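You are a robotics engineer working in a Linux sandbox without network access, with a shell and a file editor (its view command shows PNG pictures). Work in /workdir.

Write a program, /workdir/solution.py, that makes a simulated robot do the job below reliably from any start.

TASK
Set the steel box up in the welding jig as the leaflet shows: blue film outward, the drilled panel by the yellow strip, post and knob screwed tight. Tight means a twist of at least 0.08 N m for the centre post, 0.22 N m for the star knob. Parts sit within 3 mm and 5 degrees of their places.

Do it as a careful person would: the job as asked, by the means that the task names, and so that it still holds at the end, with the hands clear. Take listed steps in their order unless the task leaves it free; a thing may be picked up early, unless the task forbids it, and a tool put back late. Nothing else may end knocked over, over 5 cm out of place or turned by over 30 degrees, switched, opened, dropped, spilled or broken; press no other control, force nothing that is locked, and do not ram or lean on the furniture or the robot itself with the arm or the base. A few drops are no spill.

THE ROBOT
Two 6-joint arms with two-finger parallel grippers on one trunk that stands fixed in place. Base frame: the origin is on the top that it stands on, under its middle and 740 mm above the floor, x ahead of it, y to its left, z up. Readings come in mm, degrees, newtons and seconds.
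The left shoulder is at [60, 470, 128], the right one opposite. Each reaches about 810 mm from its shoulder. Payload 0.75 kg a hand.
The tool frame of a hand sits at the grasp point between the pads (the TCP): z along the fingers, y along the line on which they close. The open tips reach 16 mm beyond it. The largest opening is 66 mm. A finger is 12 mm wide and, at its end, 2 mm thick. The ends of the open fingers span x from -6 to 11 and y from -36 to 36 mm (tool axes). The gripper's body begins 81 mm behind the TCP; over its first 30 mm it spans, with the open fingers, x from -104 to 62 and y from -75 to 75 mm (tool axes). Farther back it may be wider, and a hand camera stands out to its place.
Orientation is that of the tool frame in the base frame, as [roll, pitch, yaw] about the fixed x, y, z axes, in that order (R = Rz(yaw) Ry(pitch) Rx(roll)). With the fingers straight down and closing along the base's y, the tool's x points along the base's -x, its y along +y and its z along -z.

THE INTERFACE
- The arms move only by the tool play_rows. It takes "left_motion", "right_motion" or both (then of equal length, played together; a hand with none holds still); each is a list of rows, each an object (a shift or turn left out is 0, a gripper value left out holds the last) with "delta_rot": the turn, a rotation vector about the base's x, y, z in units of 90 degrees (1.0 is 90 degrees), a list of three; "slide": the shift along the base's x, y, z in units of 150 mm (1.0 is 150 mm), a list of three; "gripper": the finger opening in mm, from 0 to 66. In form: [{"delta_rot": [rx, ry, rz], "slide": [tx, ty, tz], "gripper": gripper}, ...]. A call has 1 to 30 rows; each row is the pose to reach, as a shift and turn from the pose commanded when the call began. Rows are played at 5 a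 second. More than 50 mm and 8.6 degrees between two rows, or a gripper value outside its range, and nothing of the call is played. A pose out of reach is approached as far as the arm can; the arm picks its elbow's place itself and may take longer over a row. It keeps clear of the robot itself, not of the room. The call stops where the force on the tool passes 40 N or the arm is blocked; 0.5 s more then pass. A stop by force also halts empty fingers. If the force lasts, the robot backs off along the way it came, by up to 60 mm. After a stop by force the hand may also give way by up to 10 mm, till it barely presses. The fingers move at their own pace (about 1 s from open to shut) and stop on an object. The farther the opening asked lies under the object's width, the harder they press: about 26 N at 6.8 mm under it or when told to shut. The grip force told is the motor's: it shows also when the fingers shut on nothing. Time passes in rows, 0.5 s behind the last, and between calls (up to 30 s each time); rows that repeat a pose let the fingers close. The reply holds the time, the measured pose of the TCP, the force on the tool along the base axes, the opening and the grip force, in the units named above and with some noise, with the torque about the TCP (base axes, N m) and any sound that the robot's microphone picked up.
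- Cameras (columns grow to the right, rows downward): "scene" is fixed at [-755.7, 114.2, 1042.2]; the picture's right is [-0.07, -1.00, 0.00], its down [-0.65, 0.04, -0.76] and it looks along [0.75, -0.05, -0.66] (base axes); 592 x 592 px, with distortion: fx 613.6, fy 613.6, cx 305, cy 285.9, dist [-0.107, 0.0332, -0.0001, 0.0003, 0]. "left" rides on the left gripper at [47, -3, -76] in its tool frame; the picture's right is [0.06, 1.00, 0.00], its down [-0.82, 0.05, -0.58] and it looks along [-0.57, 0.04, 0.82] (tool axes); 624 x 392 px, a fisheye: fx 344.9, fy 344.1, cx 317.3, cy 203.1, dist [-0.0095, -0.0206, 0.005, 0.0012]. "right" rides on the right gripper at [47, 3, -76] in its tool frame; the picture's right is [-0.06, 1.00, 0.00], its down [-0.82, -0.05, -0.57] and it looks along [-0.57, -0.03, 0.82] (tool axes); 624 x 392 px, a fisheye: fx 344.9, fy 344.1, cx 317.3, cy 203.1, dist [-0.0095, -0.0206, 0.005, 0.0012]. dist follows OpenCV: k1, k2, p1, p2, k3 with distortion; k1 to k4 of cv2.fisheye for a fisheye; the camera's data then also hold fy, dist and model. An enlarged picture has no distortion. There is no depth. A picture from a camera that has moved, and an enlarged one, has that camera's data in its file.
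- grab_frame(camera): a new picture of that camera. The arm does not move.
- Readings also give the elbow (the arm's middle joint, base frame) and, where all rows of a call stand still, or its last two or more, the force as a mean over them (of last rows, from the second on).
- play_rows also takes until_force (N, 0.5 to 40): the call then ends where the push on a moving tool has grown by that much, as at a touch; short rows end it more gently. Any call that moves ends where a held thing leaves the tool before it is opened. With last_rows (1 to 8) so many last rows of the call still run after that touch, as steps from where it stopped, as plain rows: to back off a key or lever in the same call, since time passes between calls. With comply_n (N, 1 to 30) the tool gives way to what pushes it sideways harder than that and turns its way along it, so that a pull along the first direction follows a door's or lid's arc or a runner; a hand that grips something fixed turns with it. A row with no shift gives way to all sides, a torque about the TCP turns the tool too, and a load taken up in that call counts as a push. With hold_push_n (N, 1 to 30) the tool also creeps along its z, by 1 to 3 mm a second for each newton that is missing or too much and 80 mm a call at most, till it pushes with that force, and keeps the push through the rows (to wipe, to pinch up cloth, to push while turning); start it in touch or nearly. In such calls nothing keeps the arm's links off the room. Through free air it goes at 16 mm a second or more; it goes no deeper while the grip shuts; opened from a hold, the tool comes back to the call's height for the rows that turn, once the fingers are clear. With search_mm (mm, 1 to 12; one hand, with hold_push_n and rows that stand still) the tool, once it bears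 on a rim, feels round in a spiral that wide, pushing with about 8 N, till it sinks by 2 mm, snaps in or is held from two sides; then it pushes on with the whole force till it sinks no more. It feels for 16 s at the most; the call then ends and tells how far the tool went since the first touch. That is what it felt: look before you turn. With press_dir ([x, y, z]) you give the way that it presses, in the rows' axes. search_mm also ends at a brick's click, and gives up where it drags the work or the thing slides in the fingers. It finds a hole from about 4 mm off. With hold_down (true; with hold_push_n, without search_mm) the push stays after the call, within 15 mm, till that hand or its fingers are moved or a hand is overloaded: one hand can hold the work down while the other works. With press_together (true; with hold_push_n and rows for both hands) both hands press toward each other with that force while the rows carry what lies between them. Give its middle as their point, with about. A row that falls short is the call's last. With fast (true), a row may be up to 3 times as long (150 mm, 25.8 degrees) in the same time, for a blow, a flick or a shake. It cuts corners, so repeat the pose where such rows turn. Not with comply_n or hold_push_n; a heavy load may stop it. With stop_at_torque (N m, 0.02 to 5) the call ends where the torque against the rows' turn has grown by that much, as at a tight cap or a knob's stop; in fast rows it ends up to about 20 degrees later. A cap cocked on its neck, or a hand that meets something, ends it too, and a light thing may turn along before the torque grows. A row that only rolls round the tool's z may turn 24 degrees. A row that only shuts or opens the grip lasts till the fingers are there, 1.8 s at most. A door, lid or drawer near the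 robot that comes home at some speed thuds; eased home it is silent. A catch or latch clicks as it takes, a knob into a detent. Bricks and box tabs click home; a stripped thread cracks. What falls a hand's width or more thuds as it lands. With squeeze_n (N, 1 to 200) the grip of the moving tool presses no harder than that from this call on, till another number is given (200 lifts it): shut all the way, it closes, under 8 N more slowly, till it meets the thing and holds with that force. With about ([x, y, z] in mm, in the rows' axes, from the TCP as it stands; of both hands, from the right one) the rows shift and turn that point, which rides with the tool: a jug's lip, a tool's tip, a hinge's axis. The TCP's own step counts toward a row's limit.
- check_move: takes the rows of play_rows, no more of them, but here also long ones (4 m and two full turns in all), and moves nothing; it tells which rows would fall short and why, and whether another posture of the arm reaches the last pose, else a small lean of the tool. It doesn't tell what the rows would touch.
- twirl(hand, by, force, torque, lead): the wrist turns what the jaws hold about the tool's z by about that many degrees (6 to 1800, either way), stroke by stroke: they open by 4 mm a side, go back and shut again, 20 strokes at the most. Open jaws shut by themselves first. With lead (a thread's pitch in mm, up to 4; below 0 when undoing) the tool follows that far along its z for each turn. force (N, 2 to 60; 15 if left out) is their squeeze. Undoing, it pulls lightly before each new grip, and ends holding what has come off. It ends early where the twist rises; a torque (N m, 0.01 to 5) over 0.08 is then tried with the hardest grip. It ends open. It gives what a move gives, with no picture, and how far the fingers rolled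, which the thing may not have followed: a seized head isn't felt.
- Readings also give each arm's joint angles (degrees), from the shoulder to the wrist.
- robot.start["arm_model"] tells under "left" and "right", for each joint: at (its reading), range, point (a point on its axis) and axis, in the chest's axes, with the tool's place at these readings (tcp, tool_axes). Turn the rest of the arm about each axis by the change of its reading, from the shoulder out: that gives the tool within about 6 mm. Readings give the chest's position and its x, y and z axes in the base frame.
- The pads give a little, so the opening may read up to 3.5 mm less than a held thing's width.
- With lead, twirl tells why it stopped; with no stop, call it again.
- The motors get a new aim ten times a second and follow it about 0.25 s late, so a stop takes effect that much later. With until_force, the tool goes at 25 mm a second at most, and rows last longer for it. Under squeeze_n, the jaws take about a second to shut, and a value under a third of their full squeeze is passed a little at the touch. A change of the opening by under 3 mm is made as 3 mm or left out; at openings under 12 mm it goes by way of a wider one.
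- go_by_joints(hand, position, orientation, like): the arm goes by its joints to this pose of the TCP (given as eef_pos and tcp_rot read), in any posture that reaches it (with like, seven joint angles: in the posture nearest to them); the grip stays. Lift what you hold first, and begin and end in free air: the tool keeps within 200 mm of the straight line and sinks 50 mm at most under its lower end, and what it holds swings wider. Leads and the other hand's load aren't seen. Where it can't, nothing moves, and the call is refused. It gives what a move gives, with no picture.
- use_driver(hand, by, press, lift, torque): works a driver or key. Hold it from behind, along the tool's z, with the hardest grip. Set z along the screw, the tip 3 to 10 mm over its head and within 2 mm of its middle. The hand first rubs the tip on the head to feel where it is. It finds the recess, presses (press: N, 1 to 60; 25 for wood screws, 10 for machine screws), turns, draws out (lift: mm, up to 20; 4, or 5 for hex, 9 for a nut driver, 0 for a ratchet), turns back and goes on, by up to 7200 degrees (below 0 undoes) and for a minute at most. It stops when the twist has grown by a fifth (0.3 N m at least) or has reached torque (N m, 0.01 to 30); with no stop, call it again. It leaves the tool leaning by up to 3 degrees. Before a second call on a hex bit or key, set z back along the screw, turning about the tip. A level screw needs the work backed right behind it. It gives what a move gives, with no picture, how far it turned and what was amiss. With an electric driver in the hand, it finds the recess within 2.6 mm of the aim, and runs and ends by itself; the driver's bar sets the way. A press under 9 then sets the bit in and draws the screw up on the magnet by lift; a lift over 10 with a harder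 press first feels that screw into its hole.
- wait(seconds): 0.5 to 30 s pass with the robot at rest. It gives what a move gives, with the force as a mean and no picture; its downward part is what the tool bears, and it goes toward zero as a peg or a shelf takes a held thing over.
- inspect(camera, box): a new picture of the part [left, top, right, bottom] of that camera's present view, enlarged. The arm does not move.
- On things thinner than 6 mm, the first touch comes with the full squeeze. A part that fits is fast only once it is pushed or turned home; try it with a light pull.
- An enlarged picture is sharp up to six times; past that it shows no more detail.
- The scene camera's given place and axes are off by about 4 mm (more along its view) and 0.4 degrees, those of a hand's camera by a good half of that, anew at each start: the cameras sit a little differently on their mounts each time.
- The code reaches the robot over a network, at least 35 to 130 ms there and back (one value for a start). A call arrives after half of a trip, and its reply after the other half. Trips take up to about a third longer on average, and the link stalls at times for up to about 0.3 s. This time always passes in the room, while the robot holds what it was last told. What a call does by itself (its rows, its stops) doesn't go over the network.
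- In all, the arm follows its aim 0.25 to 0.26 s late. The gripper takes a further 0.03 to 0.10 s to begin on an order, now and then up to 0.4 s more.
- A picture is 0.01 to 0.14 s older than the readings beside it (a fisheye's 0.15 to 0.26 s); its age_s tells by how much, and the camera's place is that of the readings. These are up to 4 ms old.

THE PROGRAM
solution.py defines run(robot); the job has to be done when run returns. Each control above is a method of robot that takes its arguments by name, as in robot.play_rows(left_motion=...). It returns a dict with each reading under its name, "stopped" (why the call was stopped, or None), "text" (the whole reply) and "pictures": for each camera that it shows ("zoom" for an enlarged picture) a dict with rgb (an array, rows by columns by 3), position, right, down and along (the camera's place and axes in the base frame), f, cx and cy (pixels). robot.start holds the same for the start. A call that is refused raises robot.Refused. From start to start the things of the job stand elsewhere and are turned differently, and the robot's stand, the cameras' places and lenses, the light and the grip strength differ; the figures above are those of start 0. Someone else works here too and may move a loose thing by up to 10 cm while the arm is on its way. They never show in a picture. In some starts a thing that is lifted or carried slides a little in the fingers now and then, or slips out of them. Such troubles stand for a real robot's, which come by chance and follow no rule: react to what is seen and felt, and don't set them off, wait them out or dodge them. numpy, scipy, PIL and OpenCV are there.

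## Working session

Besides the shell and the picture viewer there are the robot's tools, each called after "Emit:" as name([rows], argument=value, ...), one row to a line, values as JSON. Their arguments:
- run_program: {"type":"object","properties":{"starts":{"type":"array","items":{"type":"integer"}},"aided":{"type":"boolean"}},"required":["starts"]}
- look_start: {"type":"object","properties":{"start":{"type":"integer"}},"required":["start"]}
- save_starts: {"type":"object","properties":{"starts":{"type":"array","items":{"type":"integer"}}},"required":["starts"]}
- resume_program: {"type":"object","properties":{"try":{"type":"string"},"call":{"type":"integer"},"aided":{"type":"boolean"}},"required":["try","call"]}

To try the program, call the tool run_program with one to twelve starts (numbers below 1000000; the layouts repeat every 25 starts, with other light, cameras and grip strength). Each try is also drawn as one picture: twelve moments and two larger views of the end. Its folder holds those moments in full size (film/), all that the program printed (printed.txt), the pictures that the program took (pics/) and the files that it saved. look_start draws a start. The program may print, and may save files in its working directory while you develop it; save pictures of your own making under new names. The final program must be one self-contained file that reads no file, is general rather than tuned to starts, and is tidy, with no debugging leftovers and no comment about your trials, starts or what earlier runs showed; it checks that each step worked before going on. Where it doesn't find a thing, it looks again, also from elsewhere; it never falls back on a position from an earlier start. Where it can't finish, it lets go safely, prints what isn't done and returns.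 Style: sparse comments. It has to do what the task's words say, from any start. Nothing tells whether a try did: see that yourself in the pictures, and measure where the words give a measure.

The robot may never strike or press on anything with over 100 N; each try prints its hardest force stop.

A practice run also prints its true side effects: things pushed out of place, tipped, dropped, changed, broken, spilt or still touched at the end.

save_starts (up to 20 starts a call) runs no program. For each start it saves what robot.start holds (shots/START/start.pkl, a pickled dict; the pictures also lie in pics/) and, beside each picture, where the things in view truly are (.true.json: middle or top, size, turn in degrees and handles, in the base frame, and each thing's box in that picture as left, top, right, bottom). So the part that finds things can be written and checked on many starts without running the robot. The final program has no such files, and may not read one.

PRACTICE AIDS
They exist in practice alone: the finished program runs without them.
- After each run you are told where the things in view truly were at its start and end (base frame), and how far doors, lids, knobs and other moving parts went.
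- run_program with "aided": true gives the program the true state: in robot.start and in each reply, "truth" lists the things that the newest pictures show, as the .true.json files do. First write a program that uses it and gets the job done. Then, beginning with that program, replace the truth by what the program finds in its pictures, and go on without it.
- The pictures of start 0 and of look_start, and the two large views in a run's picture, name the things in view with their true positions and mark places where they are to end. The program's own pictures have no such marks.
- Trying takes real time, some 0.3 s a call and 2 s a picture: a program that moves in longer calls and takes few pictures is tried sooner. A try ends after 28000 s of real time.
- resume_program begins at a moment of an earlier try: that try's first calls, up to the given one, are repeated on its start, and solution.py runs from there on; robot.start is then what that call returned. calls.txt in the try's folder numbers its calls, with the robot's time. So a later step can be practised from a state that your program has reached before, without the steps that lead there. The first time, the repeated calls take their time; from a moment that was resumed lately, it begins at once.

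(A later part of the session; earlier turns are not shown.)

```bash
cd /workdir; cat src/j_plan.py src/l_hands.py
```

```text
def lean(T):
    return angle(T[:3, 2], -Z)


def backed(T, distance):
    return T @ pose(-Z * distance)


def leans(poses, grips):
    """The tool's lean for each grip on a part in each of these poses."""
    return np.degrees(np.arccos(np.clip(-np.array([g.G[:3, 2] for g in grips]) @ np.array(poses)[:, 2, :3].T, -1, 1)))


Manner = collections.namedtuple("Manner", "steepest give step spin worst spots spares")
Plan = collections.namedtuple("Plan", "cost seat grip G opening")
CAREFUL = Manner(steepest=61, give=0.0, step=7.5, spin=15, worst=2, spots=3, spares=((16, 0), (9, 0.7)))
BOLD = Manner(steepest=71, give=3.5, step=2.5, spin=5, worst=9, spots=7, spares=((16, 0), (9, 0.7), (34, 0.7)))


class Seat:
    """Where a part is to go: poses on a base, and the heights over them at which it has to enter something."""

    def __init__(self, base, poses, gates=(), hover=None, bulge=0.0, steepest=53, manner=CAREFUL):
        self.base, self.poses, self.gates, self.bulge, self.manner = base, poses, gates, bulge, manner
        self.hover = hover or max(gates, default=0) + 22
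        self.steepest = steepest if base else manner.steepest
        self.trim = np.zeros(3)

    def goal(self, k):
        return self.poses[k] if self.base is None else self.base.T @ self.poses[k]

    def over(self, k, rise, aside=(0, 0)):
        return shifted(self.goal(k) @ pose((*aside, 0)), Z * rise + self.trim)


class Planner:
    """Weighs holds and places by the arm's reach and the room round the hand."""

    STANDOFF = 50.0

    def __init__(self, arm, world):
        self.arm, self.world = arm, world
        self.shunned = []

    def shun(self, T, penalty=4.0):
        """Make a pose dearer; from a penalty of 4 on it is not tried again."""
        self.shunned.append((T, penalty))

    def hopeful(self, poses, steepest):
        """A quick test of many tool poses for their lean, the arm's length and the table."""
        wrists = poses[..., :3, 3] - HAND * poses[..., :3, 2] - self.arm.shoulder
        lowest = (poses[..., 2, :3] @ CORNERS.T).min(-1) + poses[..., 2, 3]
        return ((poses[..., 2, 2] < -math.cos(math.radians(steepest))) & (lowest > -2)
                & (np.linalg.norm(wrists, axis=-1) < UPPER + FORE + 20))

    def strain(self, poses, obstacles, opening, load, give):
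        """How awkward it is to go through these poses; infinite where it cannot be done."""
        balls, reach, room, postures = hand_points(opening, give), 30.0, 25.0, []
        for T in poses:
            room = min(room, obstacles.around(T, balls, limit=25))
            if room < 6.2:
                return math.inf
            postures.append(self.arm.model.joints(T, load))
            reach = min(reach, self.arm.slack(postures[-1]))
            if reach < 0.3:
                return math.inf
        if np.ptp(postures, axis=0).max() > 40 or obstacles.around_arm(postures[0], self.arm.shoulder) < 10:
            return math.inf
        penalty = sum(penalty for T, penalty in self.shunned if (gap(poses[0], T) < vec(12, 7)).all())
        bend = 0.5 * (40 / postures[0][2]) ** 2 + (max(0, postures[0][2] - 125) / 14) ** 2
        return bend + 5 / (1.5 + reach) + 3 / (room - 5) + (lean(poses[0]) / 40) ** 2 + (penalty if penalty < 4 else math.inf)

    def standoff(self, T):
        return shifted(backed(T, self.STANDOFF), Z * lean(T) / 4)

    def lift(self, part):
        """How far a part has to go straight up to be free of the others."""
        post = self.world.post
        aside = norm((part.centre - self.world.jig.centre)[:2])
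        if part in self.world.panels and aside < 110:
            return 85.0
        return max(25.0, apply(post.T, Z * 125)[2] - part.T[2, 3]) if post.base and aside < 8 else 25.0

    def taking(self, part, T, width, obstacles, manner):
        """The cost of taking a part with the tool at T, and the opening to come with."""
        if self.arm.slack(self.arm.model.joints(shifted(T, Z * 25), part.mass)) > 0:
            way = [T, backed(T, 12), backed(T, 25), self.standoff(T)]
            for spare, extra in manner.spares:
                opening = min(66.0, width + spare)
                cost = self.strain(way, obstacles, opening, 0.0, manner.give)
                if cost < math.inf:
                    return cost + extra, opening
        return math.inf, 66.0

    def placing(self, part, G, width, seat, obstacles):
        """The cost of the best of a seat's poses for a part held in this way, and that pose's number."""
        poses = np.array([seat.goal(k) @ G for k in range(len(seat.poses))])
        opening, options = min(66.0, width + 8), [(math.inf, 0)]
        for k in np.flatnonzero(self.hopeful(poses, seat.steepest + 2)):
            T = poses[k]
            if (lean(T) / 40) ** 2 + 0.6 < min(options)[0]:
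                if seat.base is None:
                    # Where the fingers reach the table first, the part is let go that little above it.
                    T = shifted(T, Z * np.clip(1.5 - apply(T, hand_points(opening)[:, :3])[:, 2].min(), 0, 4))
                way = [T, backed(T, 20), self.standoff(T), shifted(T, Z * 15), shifted(T, Z * seat.hover)]
                options.append((self.strain(way, obstacles, opening, part.mass, seat.manner.give), k))
        return min(options)

    def takes_well(self, part, T, grips, useful, most):
        """Whether a part that lay at T could be taken by a useful one of these grips, at a bearable cost."""
        here, part.T = part.T, T
        around = self.world.surroundings(part)
        part.T = here
        poses = T @ part.spins() @ np.array([g.G for g in grips])[:, None]
        return any(useful(i) and self.taking(part, poses[i, j], grips[i].width, around, CAREFUL)[0] < most
                   for i, j in sorted(np.argwhere(self.hopeful(poses, 56)), key=lambda ij: poses[tuple(ij)][2, 2]))

    def stopovers(self, part, goal=None, count=None, bringer=None):
        """Seats where a part can be taken anew for its goal, in the first so many of its rests; then with less room to spare."""
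        w = self.world
        if part in w.panels:
            yield Seat(w.rack, [slot @ pose(R=rz(a)) for slot in w.free_slots() for a in (0, 180)], (18,), hover=95)
            return
        spots = [spot for spot in w.bare_spots(part) if norm(spot - (bringer or self.arm).shoulder) < 660]
        obstacles, grips = w.obstacles(part), part.grips(CAREFUL)

        def serving(R):
            T = part.lying(R, Z)
            return [g for g in grips if lean(T @ g.G) < 56 and min(apply(T @ g.G, PALM)[:, 2]) > 9]

        @functools.cache
        def reaches_goal(i):
            return not goal or self.placing(part, upright[i].G, upright[i].width, goal, obstacles)[0] < 8

        upright = serving(UPRIGHT)
        for manner, (R, _) in itertools.product((CAREFUL, BOLD), part.rests[:count]):
            poses = [part.lying(rz(a) @ R, spot) for spot in spots[:manner.spots] for a in ANY_WAY]
            poses = [P for P in poses if obstacles.around(P, with_radius(part.skin, 0), table=False) > 12]
            if R is UPRIGHT:
                poses = [P for P in poses if self.takes_well(part, P, upright, reaches_goal, 4.5 if manner is CAREFUL else 8)]
            elif manner is CAREFUL:
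                onward = serving(ON_SIDE) if R[2, 2] < -0.2 else upright
                poses = [P for P in poses if self.takes_well(part, P, onward, lambda i: True, 6)]
            spins = part.spins()[:1] if R is UPRIGHT else part.spins()[::3]
            yield Seat(None, [P @ S for P in poses for S in spins], manner=manner)

    def dragging(self, part):
        """A pose of the shut fingers on top of a part, and a free shift that brings it nearer; or None."""
        obstacles, out = self.world.obstacles(part), heading(part.centre - self.arm.shoulder)
        P = apply(part.T, part.skin)
        top = P[P[:, 2] > P[:, 2].max() - 1.5]
        for shift in (rz(out + turn) @ X * -40 for turn in (0, -30, 30, -60, 60)):
            if obstacles.distance(with_radius(P + shift, 0), table=False) < 5:
                continue
            options = [(math.inf, None)]
            for share, side, tilt in itertools.product((0, 0.3, 0.55, 0.7, 0.85), (0, -7, 7, -15, 15, -30, 30), range(50, 73)):
                R = downward(out + side, tilt, out + side)
                T = pose((1 - share) * top.mean(0) + share * top[(top @ shift).argmax()] - R @ vec(7.2, 0, TIPS), R)
                if self.hopeful(T, 73):
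                    way = [T, shifted(T, Z * 10), self.standoff(T), shifted(T, shift)]
                    options.append((self.strain(way, obstacles, 0.0, 0.0, BOLD.give) + 6 * share, T))
            cost, T = min(options, key=lambda o: o[0])
            if cost < math.inf:
                say('drag', part, 'cost', cost, 'lean', lean(T), self.arm.joints(T), apply(T, (7.2, 0, TIPS)) - part.centre)  #dev
                return T, shift
        return None

    def choose(self, part, seat):
        """The best plan to take a part for a seat, with G the tool's pose on the part as it lies; or None."""
        around, without = self.world.surroundings(part), self.world.obstacles(part)
        grips, spins = part.grips(seat.manner), part.spins(seat.manner.spin)
        if not seat.poses:
            return None
        holds = spins @ np.array([g.coming for g in grips])[:, None]
        first = np.where(self.hopeful(part.T @ holds, seat.manner.steepest), leans(part.T @ spins, grips), math.inf)
        last = leans([seat.goal(k) for k in range(len(seat.poses))], grips).min(1)
        ends = [g.cost for g in grips] + np.where(last > seat.steepest, math.inf, (last / 40) ** 2)
        bounds = ends + (first.min(1) / 40) ** 2 + 1.2
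        plan = Plan(math.inf, seat, None, None, None)
        for i in np.argsort(bounds):
            if bounds[i] >= plan.cost:
                break
            grip = grips[i]
            cost, opening, j = min((*self.taking(part, part.T @ holds[i, j], grip.width, around, seat.manner), j)
                                   for j in np.flatnonzero(first[i] < math.inf))
            if cost + ends[i] + 0.6 < plan.cost:
                cost += grip.cost + self.placing(part, grip.G, grip.width, seat, without)[0]
                plan = min(plan, Plan(cost, seat, grip, holds[i, j], opening), key=lambda p: p.cost)
        return plan if plan.grip else None


class Handler(Scout):
    """Takes parts and sets them down."""

    PROBES = ((0, 0), (0, 0), (0, 0.9), (0, -0.9), (1.2, 0), (-1.2, 0))

    def __init__(self, robot, side, world=None):
        super().__init__(robot, side, world)
        self.planner = Planner(self.arm, self.world)
        self.width, self.clear, self.misses, self.bound_for = 0.0, 0.0, 0, None

    @property
    def tip(self):
        """The foot of the held part in the tool's frame."""
        return inv(self.G)[:3, 3]

    def approach(self, part, seats):
        """Stand off a part, with a plan to take it for the first of these seats that it can be brought to."""
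        arm, planner = self.arm, self.planner
        turns, looks = [0, 70], 0
        for _ in range(24):
            if part.T is None:
                self.seek(part)
            plan = next(filter(None, (planner.choose(part, seat) for seat in seats())), None)
            if plan is None and turns:
                self.look_closely(part, turns.pop(0))
                continue
            if plan is None:
                self.world.lose(part)
                raise OutOfReach("the %s cannot be taken where it lies" % part.name)
            T = part.T @ plan.G
            say('plan', part, 'cost %.1f width %d opening %d lean %d' % (plan.cost, plan.grip.width, plan.opening, lean(T)), 'BOLD %.1f' % plan.grip.cost if plan.seat.manner is BOLD else '', arm.joints(T))  #dev
            if not self.go(planner.standoff(T), plan.opening, [T]):
                planner.shun(T)
                continue
            if self.review(arm.look(), part) and (gap(part.T @ plan.G, T) < vec(8 + looks, 5 + 2 * looks)).all():
                around = self.world.surroundings(part)
                cost, opening = planner.taking(part, part.T @ plan.G, plan.grip.width, around, plan.seat.manner)
                if cost < math.inf:
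                    return plan._replace(opening=opening)
            looks += 1
            if looks > 6:
                break
        raise Trouble("the %s is not where it was seen" % part.name)

    def close_in(self, part, G, opening):
        """Bring the open fingers round a part."""
        arm, T = self.arm, part.T @ G
        arm.fix_aim()
        arm.line(backed(T, 24), grip=opening)
        arm.settle(backed(T, 22), Z * TIPS, (0.8, 0.8, 1.5, 1, 1, 1))
        free = all(arm.creep(backed(T, back), Z * TIPS, (0.5, 0.5, 0.5, 0.8, 0.8, 1)) for back in (10, 0))
        if free and arm.q[2] < 32 and part.radius < 30:
            # The outstretched arm strays by more than a small part allows.
            fit = polish(arm.look(), part, part.T, self.screens(part), (3, 3, 2, 0.3, 0.3, 3))
            say('between', fit.share, fit.count, deviation(fit.T @ G, T))  #dev
            part.T = fit.T if fit.share > 0.7 else part.T
            T = part.T @ G
        if free:
            arm.settle(T, Z * TIPS, (0.8, 0.8, 0.8, 1.2, 1.2, 1.2), 5)
        say('at grip', arm.miss(T, Z * TIPS))  #dev
        if norm(arm.miss(T, Z * TIPS)[:3]) > (4.5 if free else 2.5):
            raise Trouble("the fingers met something on their way to the %s" % part.name)

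    def take(self, part, seats):
        arm = self.arm
        _, self.bound_for, grip, G, opening = self.approach(part, seats)
        self.planner.shun(part.T @ G, 1.5)
        self.close_in(part, G, opening)
        T = part.T @ G
        part.T, G = T @ inv(grip.G), grip.G
        lift = self.planner.lift(part)
        self.width = arm.grip(0)
        say('gripped', self.width, arm.miss(T, Z * TIPS))  #dev
        if not grip.width - 4.5 < self.width < grip.width + grip.play:
            arm.grip(opening)
            raise Trouble("the %s was missed" % part.name)
        self.planner.shunned.pop()
        self.held, self.width, part.base = part, max(grip.width, self.width), None
        slid = inv(part.T @ G) @ arm.T
        self.G = G @ pose(slid[:3, 3] * (1, 0, 1), rot(rotvec(slid[:3, :3]) * Y))
        arm.load = part.mass
        T = arm.T
        self.clear = T[2, 3] + lift
        if not arm.line(shifted(T, Z * lift), 7):
            raise Trouble("the %s does not come free" % part.name)
        say('lifted', arm.miss(shifted(T, Z * lift), Z * TIPS), arm.opening)  #dev

    def drag(self, part):
        """Draw a part that lies too far out for a grip nearer, under the fingertips."""
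        arm, tip = self.arm, vec(7.2, 0, TIPS)
        plan = self.planner.dragging(part)
        if plan and self.go(self.planner.standoff(plan[0]), 40) and self.review(arm.look(), part):
            plan = self.planner.dragging(part)
            if plan:
                T, shift = plan
                arm.fix_aim()
                arm.line(shifted(T, Z * 8), grip=0)
                arm.settle(shifted(T, Z * 4), tip, (1, 1, 1.5, 1.5, 1.5, 1.5), 4)
                say('over', arm.miss(T, tip), arm.force)  #dev
                arm.send([arm.aim] * 3, hold_push_n=4, press_dir=[0, 0, -1])
                arm.guess_aim()
                say('pressed', arm.miss(T, tip), arm.force, arm.reply['text'][:300])  #dev
                arm.line(shifted(arm.T, shift), 5, hold_push_n=4, press_dir=[0, 0, -1])
                arm.guess_aim()
                say('dragged', arm.miss(T, tip), arm.force)  #dev
                arm.line(shifted(arm.T, Z * 25), 7)
                part.T = shifted(part.T, shift)

    def destination(self, seats):
        """The first of these seats that the held part can be brought to, and the number of its pose."""
        obstacles = self.world.obstacles(self.held)
        for seat in seats:
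            cost, k = self.planner.placing(self.held, self.G, self.width, seat, obstacles)
            if cost < math.inf:
                return seat, k
        raise Trouble("the %s cannot be set down as it is held" % self.held.name)

    def sight(self, seat):
        """Measure where the seat is and how the part sits in the fingers."""
        views, afar = [self.arm.look()], self.held in self.world.panels and seat.base is self.world.jig
        if seat.base:
            self.anchor(views[0], seat.base)
        if not (afar and self.fit_in_hand(views + self.from_afar()) or self.fit_in_hand(views)) and seat.base:
            raise Trouble("the %s does not show in the fingers" % self.held.name)

    def lower(self, at, end):
        """Go down in short strokes to a height, or till the part bears on something; the height that was reached."""
        arm, tip = self.arm, self.tip
        height = -arm.miss(at(0), tip)[2]
        for _ in range(8):
            step = (height - end) / max(1, math.ceil((height - end) / 10))
            free = arm.creep(at(height - step), tip, (0.45, 0.45, 0.8, 0.5, 0.5, 25 / self.held.radius))
            height = -arm.miss(at(0), tip)[2]
            if not free or height < end + 2:
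                break
        return height

    def enter(self, seat, k, gate):
        """Thread the held part through a gate, feeling about for it if it catches."""
        arm, part = self.arm, self.held
        within = (0.4, 0.4, 1.2, 0.8, 0.8, min(0.8, 25 / part.radius))
        for aside in self.PROBES:
            def at(rise):
                return seat.over(k, rise, aside) @ self.G

            if gap(arm.T, at(gate + 3))[0] > 8:
                arm.line(at(gate + 5), 9)
            arm.settle(at(gate + 3), self.tip, within)
            self.sight(seat)
            arm.settle(at(gate + 3), self.tip, within)
            say('at gate', gate, aside, arm.miss(at(gate + 3), self.tip))  #dev
            height = self.lower(at, max(gate - 6, -1))
            if height < max(gate - 3, 1.5):
                return at, height
            arm.line(shifted(arm.T, Z * 6))
        raise Trouble("the %s does not go in" % part.name)

    def insert(self, seat, k):
        """Bring the held part into a seat."""
        arm, part = self.arm, self.held

        def at(rise, aside=0.0):
            return seat.over(k, rise, (0, aside)) @ self.G

        if not self.go(at(seat.hover, seat.bulge), beyond=[at(0)]):
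            self.planner.shun(at(0))
            raise Trouble("there is no way to the place of the %s" % part.name)
        self.clear = arm.T[2, 3]
        arm.fix_aim()
        self.sight(seat)
        if seat.bulge:
            arm.settle(at(74, seat.bulge), self.tip, (0.8, 0.8, 2, 1, 1, 1))
            arm.line(at(seat.gates[0] + 5, seat.bulge), 7)
        way, height = at, seat.hover
        for gate in seat.gates:
            way, height = self.enter(seat, k, gate)
        if height > 30 or not seat.gates:
            arm.line(way(9), 9)
            height = 9.0
        if height > 0.5:
            height = self.lower(way, -1 if seat.base else -3)
        if seat.base:
            if part not in (self.world.ring, self.world.washer):
                self.sight(seat)
            say('landed', round(height, 1), deviation(arm.T @ inv(self.G), seat.goal(k)))  #dev
            self.check_landing(seat, k)

    def check_landing(self, seat, k):
        """Make sure that the held part has gone home. If not, its tilt may tell which way to shift the next try."""
        part, landed = self.held, self.arm.T @ inv(self.G)
        far, turn = gap(landed, seat.goal(k))
        turn = turn if part.period >= 180 else angle(landed[:3, 2], Z)
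        home, trim = far < 3.5 and turn < 3.5, 0 * Z
        if part in self.world.panels:
            # An end that lies too far out rides high on a corner foot of the jig, or slips askew past it.
            off, rise = deviation(landed, seat.goal(k)), landed[2, 0] * part.skin[:, 0].max()
            askew = abs(off[0]) > 2 and abs(off[5]) > 1.1
            home = far < 6 and off[2] + abs(rise) < 6 and not askew
            trim = -np.clip(off[0] if askew else rise / 3, -1.1, 1.1) * seat.goal(k)[:3, 0]
        elif part is self.world.cover:
            # The higher lip rides on a panel.
            home = home and turn < 2.3
            trim = -1.3 * unit(landed[:3, 2] * (1, 1, 0))
        seat.trim = 0 * Z if home else 0.6 * seat.trim + trim
        if not home:
            raise Trouble("the %s does not go home" % part.name)

    def release(self):
        arm, part = self.arm, self.held
        part.T = arm.T @ inv(self.G)
        arm.grip(min(66, self.width + 10))
        self.held, arm.load = None, 0.0
        T = part.T @ self.G
        arm.line(backed(T, 20), 7)
        arm.line(self.planner.standoff(T))

    def recover(self):
        """After a mishap, get the hand clear and find out what became of the part in it."""
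        arm, part = self.arm, self.held
        if part and arm.grip(0) < self.width / 2.5:
            part.T = arm.T @ inv(self.G)
            self.world.lose(part)
            self.held, arm.load = None, 0.0
            arm.grip(min(66, self.width + 10))
        say('recover', arm.opening, bool(self.held))  #dev
        with contextlib.suppress(Trouble):
            if not self.held and arm.T[2, 3] < 170:
                arm.line(backed(arm.T, 20), 7)
            arm.line(raised(arm.T, self.clear if self.held else min(arm.T[2, 3] + 30, 200), arm.shoulder), 7)
        arm.fix_aim()
        if self.held:
            self.fit_in_hand([arm.look()])

    def withdraw(self):
        """Put down whatever is still held, and take the hand up and clear."""
        arm = self.arm
        with contextlib.suppress(Trouble):
            if self.held:
                self.insert(*self.destination(self.planner.stopovers(self.held)))
                self.release()
        with contextlib.suppress(Trouble):
            if self.held:
                arm.line(shifted(arm.T, -Z * self.held.lowest(arm.T @ inv(self.G))), 5, until_force=8)
        arm.grip(66 if arm.T[2, 3] > 160 else max(arm.opening, self.width + 10))
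        with contextlib.suppress(Trouble):
            arm.line(raised(arm.T, 260, arm.shoulder))
```

```bash
cd /workdir; cat src/m_job.py src/g_arm.py
```

```text
def spun(height, step=15):
    return [pose(Z * height, rz(a)) for a in range(0, 360, step)]


def block_pose(side):
    """Side 0 faces away from the yellow strip, side 2 lies along it."""
    R = rz(90 * side)
    return pose(R @ vec(0, PINS[1 - side % 2] - 9.55, PLATE), R)


def panel_pose(side):
    return block_pose(side) @ pose((0, -11.5, 5))


Thread = collections.namedtuple("Thread", "level turns torque hold width")


class Job(Handler):
    """The steps of the leaflet, done by the left arm."""

    def __init__(self, robot):
        super().__init__(robot, "left")
        self.helper = Handler(robot, "right", self.world)
        CELL[0] = self  #dev

    def locate(self, part, place):
        """Look at a part that should sit at a place in the jig; its pose in the jig, or None if it does not show."""
        w = self.world
        for turn in (None, 60, -60):
            for view in [self.arm.look()] if turn is None else self.view_from_above(apply(w.jig.T, place[:3, 3]), turn):
                part.T, part.base = w.jig.T @ place, None
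                self.anchor(view, w.jig)
                views = [view] + (self.from_afar() if part.radius > 60 else [])
                T, others = w.jig.T @ place, self.screens(part)
                if part is w.knob:
                    T = max(search(view, part.shape, T, 0.5, range(0, 60, 5), others), key=lambda f: f[0], default=(0, T))[1]

                def fitted(rise, sigma):
                    start = shifted(T, Z * rise)
                    return refine(views, part.shape, start, sigma, (6, 4, 3, 2), others, pose(apply(start, part.middle)))

                fit = fitted(0, (0.4, 0.4, 0.3, 0.2, 0.2, 5 if part is w.knob else 0.4))
                loose = best(fitted(rise, (1.5, 1.5, 3, 1.5, 1.5, 3)) for rise in (0, 4, -3))
                say('check', part.name, fit.share, fit.count, deviation(fit.T, T), 'loose', loose.share, loose.count, deviation(loose.T, T))  #dev
                fit = loose if loose.score > fit.score + 0.15 * loose.count else fit
                # A block the wrong way round still matches along its slot.
                if fit.share > (0.78 if part in w.blocks else 0.6) and fit.count > 25:
                    part.T = fit.T
                    return inv(w.jig.T) @ fit.T
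        w.lose(part)
        return None

    def seated(self, part, seat):
        """The pose of a seat in which a part is seen to have come to rest, or None."""
        jig = self.world.jig
        if part.T is None and part.last is None:
            return None
        near = inv(jig.T) @ (part.last if part.T is None else part.T)
        place = min(seat.poses, key=lambda P: sum(gap(P, near)))
        if norm((place - near)[:2, 3]) > 12:
            return None
        T = self.locate(part, place)
        # One picture tells the height of a slender part poorly.
        panel = part in self.world.panels
        weights = vec(1, 1, 0.5 if panel or part.period < 180 else 1)
        if T is None or norm(apply(T - place, part.middle) * weights) > 2.8 or angle(T[:3, 2], Z) > (2.2 if panel else 4):
            say('TROUBLE not in place', part.name, loud=True)  #dev
            return None
        part.T, part.base = jig.T @ levelled(T, place[2, 3]), jig
        return place

    def convey(self, part, seat):
        """Bring a part to its seat or, if it cannot get there as it lies, to a place where it can be taken anew."""
        stopovers = functools.partial(self.planner.stopovers, part, seat)
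        if not self.held:
            self.misses = 0
            self.take(part, lambda: itertools.chain([seat], stopovers(part.rest + (not part.relaid))))
        first = [s for s in (seat, self.bound_for) if self.misses < 3]
        target, k = self.destination(itertools.chain(first, stopovers()))
        self.insert(target, k)
        self.release()
        part.base, part.relaid = None if target is seat else target.base, target is not seat

    def fetch(self, part, seat):
        """Have the right arm bring a part into the left one's reach."""
        w, helper, own = self.world, self.helper, self.world.jig.T
        stopovers = functools.partial(self.planner.stopovers, part, seat, bringer=helper.arm)
        self.park()
        CELL[0] = helper  #dev
        try:
            if not helper.arm.model.ready:
                helper.calibrate()
            w.rebase(helper.arm.model.jig())
            helper.take(part, stopovers)
            helper.insert(*helper.destination(itertools.chain([helper.bound_for], stopovers())))
            helper.release()
        except Trouble as mishap:
            say('TROUBLE helper', mishap, loud=True)  #dev
            helper.recover()
        helper.withdraw()
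        helper.park()
        CELL[0] = self  #dev
        w.rebase(own)
        if part.T is not None:
            w.lose(part)

    def mount(self, parts, seat):
        """Get like parts into the poses of a seat."""
        waiting = list(parts)
        self.planner.shunned = []
        TAG[0] = parts[0].name  #dev
        for _ in range(9 + 3 * len(parts)):
            part = waiting[0]
            try:
                self.convey(part, seat)
            except Trouble as mishap:
                say('TROUBLE', mishap, loud=True)  #dev
                self.misses += 1
                if not self.held:
                    waiting.append(waiting.pop(0))
                self.recover()
                if self.held:
                    continue
                if isinstance(mishap, OutOfReach) and norm(part.last[:3, 3] - self.helper.arm.shoulder) < 560:
                    self.fetch(part, seat)
            place = self.seated(part, seat)
            if place is not None:
                say('MOUNTED', part.name)  #dev
                waiting.remove(part)
                if not waiting:
                    return
                seat.poses = [P for P in seat.poses if P is not place]
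            elif part.T is None and part.last is not None:
                self.take_stock(self.views_round(part.last[:3, 3]))
        raise Trouble("the %s cannot be brought to its place" % waiting[0].name)

    def wrench(self, most):
        """Turn on in small steps till the wrist bears the most torque, or for as far as the fingers may slip."""
        arm, twists, end = self.arm, [0.0, 0.0], self.arm.rolled + 41
        while arm.rolled < end and len(twists) < 14 and np.mean(twists[-2:]) < most:
            arm.roll(arm.rolled + (3 if max(twists) > 0.29 else 6))
            twists.append(arm.mean_twist(2))
            say('wrench', arm.q[5], twists[-1], arm.opening, truth(self, self.TT))  #dev
        return float(max(np.mean(twists[-2:]), np.mean(twists[-5:])))

    def screw(self, part, thread):
        """Turn a part down its thread; the twist that the wrist bore at the end."""
        arm, jig = self.arm, self.world.jig
        axis = vec(*-arm.model.x[24:26], 0)
        TAG[0] = 'screw'; self.TT = part  #dev

        def over(rise, roll):
            T = pose(apply(jig.T, Z * (thread.level + thread.hold + rise)), downward(0))
            return T @ pose(R=rz(roll - arm.joints(T)[5])) @ pose(-axis)

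        # The fingers meet the knob between its lobes.
        roll = -168 + (heading(over(0, -168)[:3, 1]) - heading(part.T[:3, 1])) % 60
        if not self.go(over(50, roll), thread.width + 24, [over(0, roll)]):
            raise Trouble("there is no way to the %s" % part.name)
        arm.settle(over(25, roll), axis, (0.8, 0.8, 1.5, 1, 1, 2))
        left, twist = 360 * thread.turns, 0.0
        for _ in range(2 * round(thread.turns) + 3):
            arm.settle(over(0, roll), axis, (0.45, 0.45, 1, 0.6, 0.6, 3))
            if arm.grip(0) < thread.width / 2:
                raise Trouble("the %s is not on its thread" % part.name)
            free = left < 5 or arm.roll(min(125, roll + left), stop_at_torque=0.06 + thread.torque / 2)
            say('rolled', free, arm.q[5], arm.twist, arm.opening, arm.miss(over(0, arm.q[5]), axis), truth(self, part))  #dev
            if not free or roll + left <= 125:
                twist = self.wrench(thread.torque + 0.14)
            left -= arm.q[5] - roll
            arm.grip(thread.width + 14)
            say('opened', left, twist, truth(self, part))  #dev
            if twist > thread.torque + 0.14 or left < 0 and twist > 1.5 * thread.torque:
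                break
            roll = -168 + (arm.q[5] + 168) % 60
            arm.roll(roll)
        arm.line(over(50, arm.q[5]), 9)
        arm.fix_aim()
        return twist

    def fasten(self, part, seat, thread):
        """Set a part on its thread and screw it tight."""
        jig, twist = self.world.jig, 0.0
        self.mount([part], seat)
        for _ in range(3):
            try:
                twist = self.screw(part, thread)
            except Trouble as mishap:
                say('TROUBLE', mishap, loud=True)  #dev
                self.recover()
            T = self.locate(part, pose(Z * thread.level))
            if T is None:
                self.mount([part], seat)
                continue
            part.T, part.base = jig.T @ levelled(T, thread.level), jig
            if T[2, 3] < thread.level + 2.5 and twist > thread.torque + 0.02:
                say('TIGHT', part.name, twist, loud=True)  #dev
                return
        raise Trouble("the %s cannot be screwed tight" % part.name)

    def assemble(self):
        w = self.world
        jig = w.jig
        TAG[0] = 'calib'  #dev
        self.helper.stand_aside()
        self.get_bearings()
        say('lost', [p.name for p in w.parts if p.T is None])  #dev
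        self.fasten(w.post, Seat(jig, spun(PLATE + 4), (7,)), Thread(PLATE, turns=3, torque=0.08, hold=60, width=16))
        self.mount([w.ring], Seat(jig, spun(PLATE), (117, 72)))
        blocks = sorted(w.blocks, key=lambda b: 999 if b.T is None else heading(b.centre - self.arm.shoulder))
        self.mount(blocks, Seat(jig, [block_pose(side) for side in range(4)], (16,)))
        self.mount([w.drilled], Seat(jig, [panel_pose(2)], (23,)))
        self.mount([w.plain], Seat(jig, [panel_pose(0)], (23,)))
        self.mount(w.short, Seat(jig, [panel_pose(1), panel_pose(3)], (23,), hover=92, bulge=3.5))
        self.mount([w.cover], Seat(jig, spun(PLATE + 67, 180), (42, 8)))
        self.mount([w.washer], Seat(jig, spun(PLATE + 97), (20,)))
        self.fasten(w.knob, Seat(jig, spun(PLATE + 114), (4,), steepest=3),
                    Thread(PLATE + 107, turns=6.25, torque=0.22, hold=29, width=40))


def run(robot):
    job = Job(robot)
    try:
        job.assemble()
        say('DONE', loud=True)  #dev
    except Trouble as trouble:
        print("Not finished:", trouble)
    except Exception: traceback.print_exc(file=sys.stdout)  #dev
    job.withdraw()
    dump()  #dev


class Trouble(Exception):
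    """A step did not work."""


class OutOfReach(Trouble):
    """A part lies where the arm cannot take it."""


class Arm:
    """One arm, steered in joint space with its droop and friction taken into account."""

    DROOP = vec(0, 0.16, 0.16, 0.75, 0.5, 0)
    BAND = vec(0.27, 0.19, 0.45, 0.08, 0.08, 0)
    SCATTER = vec(0.14, 0.16, 0.2, 0.1, 0.1, 0.1)
    LEEWAY = vec(0.15, 1, 1, 1.5, 1.5, 0.6)

    def __init__(self, robot, side):
        self.robot, self.side, self.mirror = robot, side, 1 if side == "left" else -1
        self.shoulder = vec(*robot.start["arm_model"][side]["point"][0][:2], 0) + vec(*robot.start["chest position"])
        self.model = Calibration(self.shoulder)
        self.load, self.lens, self.warmth = 0.0, None, None
        self.note(robot.start)
        self.guess_aim()

    def note(self, reply):
        self.reply = reply
        said = {k[len(self.side) + 1:]: v for k, v in reply.items() if k.startswith(self.side + "_")}
        self.read = pose(said["eef_pos"], Rotation.from_euler("xyz", said["tcp_rot"], degrees=True).as_matrix())
        self.angles, self.opening = said["joint angles"], said["opening"]
        self.force = said["force"] + Z * 9.81 * self.load
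        self.twist = -float(self.read[:3, 2] @ said["moment"])
        self.q = backward(self.read, self.shoulder, clamp=True)

    def guess_aim(self):
        """Estimate the commanded pose, after a call that moved it by itself."""
        self.bias, self.way, self.goal = np.zeros(6), np.zeros(6), self.q
        self.aim, self.sure = self.command(self.q, 0), False

    def fix_aim(self):
        """In free air, give the robot a commanded pose that is known exactly."""
        if not self.sure:
            self.guess_aim()
            try:
                self.note(self.robot.go_by_joints(
                    hand=self.side, position=self.aim[:3, 3].tolist(), like=self.angles,
                    orientation=Rotation.from_matrix(self.aim[:3, :3]).as_euler("xyz", degrees=True).tolist()))
                self.sure = not self.reply["stopped"]
            except self.robot.Refused:
                pass

    @property
    def T(self):
        return self.model.tool(self.q, self.load)

    def slack(self, q):
        """By how many degrees a posture keeps within the joints' limits."""
        if q is None:
            return -1e3
        q = q * (self.mirror, 1, 1, 1, 1, 1)
        return float(np.minimum(q - LOW, HIGH - q).min())

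    def joints(self, T):
        q = self.model.joints(T, self.load)
        if self.slack(q) < -1.5:
            raise Trouble("a pose is out of reach")
        return q

    def command(self, q, way):
        band = self.BAND + vec(0, 0.075, 0, 0, 0, 0) * abs(self.model.torques(q, self.load))
        return forward(q - self.DROOP * self.model.torques(q, 1.4 * self.load) - self.bias + way * band, self.shoulder)

    def rows(self, aims):
        rows, last = [], 0 * Z
        for T in aims:
            turn = rotvec(T[:3, :3] @ self.aim[:3, :3].T)
            last = min(turn, turn - 360 * unit(turn), key=lambda r: norm(r - last))
            rows.append({"slide": ((T[:3, 3] - self.aim[:3, 3]) / 150).tolist(), "delta_rot": (last / 90).tolist()})
        return rows

    def send(self, aims, grip=None, **options):
        """Play commanded poses; False if the robot stopped them."""
        steps, last = [], self.aim
        for T in aims:
            far, turn = gap(T, last)
            n = max(1, math.ceil(far / 49), math.ceil(turn / 8.5))
            steps += [blend(last, T, (i + 1) / n) for i in range(n)]
            last = T
        for i in range(0, len(steps), 30):
            rows = self.rows(steps[i:i + 30])
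            if grip is not None:
                for row in rows:
                    row["gripper"] = float(np.clip(grip, 0, 66))
            try:
                self.note(self.robot.play_rows(**{self.side + "_motion": rows}, **options))
            except self.robot.Refused as refusal:
                say('REFUSED', refusal, loud=True)  #dev
                return False
            self.aim = steps[i + len(rows) - 1]
            if self.reply["stopped"] or "out of reach" in self.reply["text"]:
                self.guess_aim()
                return False
        return True

    def allows(self, corners):
        """Whether the robot would go through these postures without meeting itself, even if folded a little more."""
        n, corners = 28 // len(corners), [q + (0, 0, 1.2 * (q[2] > 120), 0, 0, 0) for q in corners]
        path = [q for a, b in zip([self.q] + corners, corners) for q in np.linspace(a, b, n + 1)[1:]]
        rows = self.rows([self.command(q, 0) for q in path])
        try:
            text = self.robot.check_move(**{self.side + "_motion": rows})["text"]
            if "fall short" in text: say('CHECK', text[:300], *corners)  #dev
            return "fall short" not in text
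        except self.robot.Refused:
            return True

    def follow(self, path, grip=None, learn=0.0, exact=False, rest=1, **options):
        """Go through these readings, one a row; a share of what is missed corrects the later commands."""
        aims, last, start, before = [], self.goal, self.goal, self.q
        for q in path:
            self.way = np.where(np.abs(q - last) > 0.02, np.sign(q - last), self.way)
            aims.append(self.command(q, self.way))
            last = q
        # The robot passes over very small changes of the command; a slight roll makes it take them up.
        aims += [aims[-1] @ pose(R=rz(1.2))] * exact + aims[-1:] * rest
        self.goal = last
        if not self.send(aims, grip, **options):
            return False
        moved = (np.abs(last - start) > 0.02) | (np.abs(self.q - before) > 0.25) | (np.arange(6) > 2)
        # An almost straight elbow comes to rest anywhere, and its neighbours make up for it.
        miss = self.q - last
        miss += miss[2] * np.clip(1.5 - last[2] / 40, 0, 1) * vec(0, 0.5, -1, 0, 0.5 * math.cos(math.radians(last[3])), 0)
        self.bias = np.clip(self.bias + learn * moved * miss, -self.LEEWAY, self.LEEWAY)
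        return gap(self.read, forward(last, self.shoulder))[0] < 30

    def miss(self, T, point, step=0):
        now = self.model.tool(self.q + step, self.load)
        return np.concatenate([apply(T, point) - apply(now, point), rotvec(T[:3, :3] @ now[:3, :3].T)])

    def nudge(self, T, point, within, rows=1, free=True):
        """A small step toward a pose that stirs as few joints as will do, since each that moves adds scatter."""
        joints, now = self.model.frames(self.q, np.zeros(6))
        axes = np.array([R @ axis for (_, R), axis in zip(joints, AXES)])
        J = np.hstack([np.radians(np.cross(axes, apply(now, point) - [p for p, _ in joints])), axes]).T
        options = []
        for k in range(56, 64):
            stirred, step = k >> np.arange(6) & 1, np.zeros(6)
            used = J * stirred / vec(*within)[:, None]
            for _ in range(2):
                step += np.linalg.solve(used.T @ used + 0.2 * np.eye(6), used.T @ (self.miss(T, point, step) / within) - 0.2 * step)
            cost = norm(self.miss(T, point, step) / within) ** 2 + norm(used * self.SCATTER) ** 2
            options.append((cost, k, step, stirred))
        step, stirred = min(options)[2:]
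        self.way = np.sign(step)
        self.goal = np.where(stirred, self.q, np.clip(self.goal, self.q - 0.1, self.q + 0.1))
        path = [self.goal + step * (i + 1) / rows for i in range(rows)]
        return self.follow(path, learn=0.5 * free, exact=rows == 1)

    def creep(self, T, point, within):
        """A short stroke toward a pose; False if something holds the point back."""
        start = apply(self.T, point)
        if not self.nudge(T, point, within, rows=2, free=False):
            raise Trouble("the arm was stopped")
        meant = apply(self.model.tool(self.goal, self.load), point)
        way = unit(meant - start)
        say('creep', (meant - apply(self.T, point)) @ way, -self.force @ way, self.miss(T, point))  #dev
        return (meant - apply(self.T, point)) @ way < 2.8 or -self.force @ way < 6.5

    def settle(self, T, point=0 * Z, within=(0.4, 0.4, 1.2, 0.8, 0.8, 0.6), tries=7):
        """Bring a point of the tool to its place within so many mm and degrees."""
        for k in range(tries):
            miss = np.abs(self.miss(T, point) / within)
            if max(norm(miss[:2]), miss.max()) < 1 + 0.1 * k:
                break
            far, turn = gap(self.T, T)
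            if not (self.line(T) if far > 7 or turn > 1.5 else self.nudge(T, point, within)):
                raise Trouble("the arm was stopped")

    def line(self, T, step=12.0, **options):
        start = self.T
        far, turn = gap(start, T)
        n = max(1, math.ceil(far / step), math.ceil(turn / 6))
        self.goal = self.q
        return self.follow([self.joints(blend(start, T, (i + 1) / n)) for i in range(n)], **options)

    def sweep(self, corners, grip=None, pace=1.0):
        """Go from corner to corner in joint space, easing in and out."""
        path, last = [], self.q
        for q in corners:
            poses = [forward(last + (q - last) * s, self.shoulder) for s in np.linspace(0, 1, 7)]
            rows = 6 * max(max(far / 44, turn / 8) for far, turn in map(gap, poses, poses[1:])) / pace
            if rows > 0.05:
                speed = np.concatenate([[0.4], np.ones(max(0, math.ceil(rows - 0.8))), [0.4]])
                path += [last + (q - last) * s for s in np.cumsum(speed) / speed.sum()]
            last = q
        self.goal, self.bias = self.q, self.bias * 0.7
        if not self.follow(path or [last], grip, rest=2):
            raise Trouble("the arm was stopped on its way")

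    def grip(self, opening, squeeze=200):
        self.send([self.aim] * 3, opening, squeeze_n=squeeze)
        return self.opening

    @property
    def rolled(self):
        return backward(self.aim, self.shoulder, clamp=True)[5]

    def roll(self, to, **options):
        """Turn the last joint alone; False if the robot stopped it."""
        turn = to - self.rolled
        n = math.ceil(abs(turn) / 8.4)
        self.goal = vec(*self.goal[:5], to)
        return self.send([self.aim @ pose(R=rz(turn * min(1, (i + 1) / n))) for i in range(n + 1)], **options)

    def mean_twist(self, count=3):
        """The torque with which the hand turns what it holds clockwise."""
        twists = []
        for _ in range(count):
            self.note(self.robot.wait(seconds=0.5))
            twists.append(self.twist)
        return float(np.mean(twists))

    def look(self, centre=None, radius=0.0):
        """A picture from the hand, enlarged round a ball if one is given."""
        if centre is None:
            view = View(self.robot.grab_frame(camera=self.side)["pictures"][self.side])
        else:
            wide = self.lens
            p = apply(inv(self.T @ self.model.camera(wide.given)), centre)
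            half = float(np.clip(wide.f[0] * radius / norm(p), 52, 190))
            c = np.clip(wide.pixels(p), half, vec(wide.w, wide.h) - half - 1)
            box = [int(v) for v in (*(c - half), *(c + half))]
            view = View(self.robot.inspect(camera=self.side, box=box)["pictures"]["zoom"])
        view.given = inv(self.read) @ view.T
        if self.lens:
            view.given[:3, 3] = self.lens.given[:3, 3]
        view.q, view.tool, view.warmth = self.q, self.T, self.warmth
        view.T = view.tool @ self.model.camera(view.given)
        view.mask_fingers(view.tool, self.opening + 1.2 * (self.load > 0))
        if centre is None:
            self.lens = view
        return view
```

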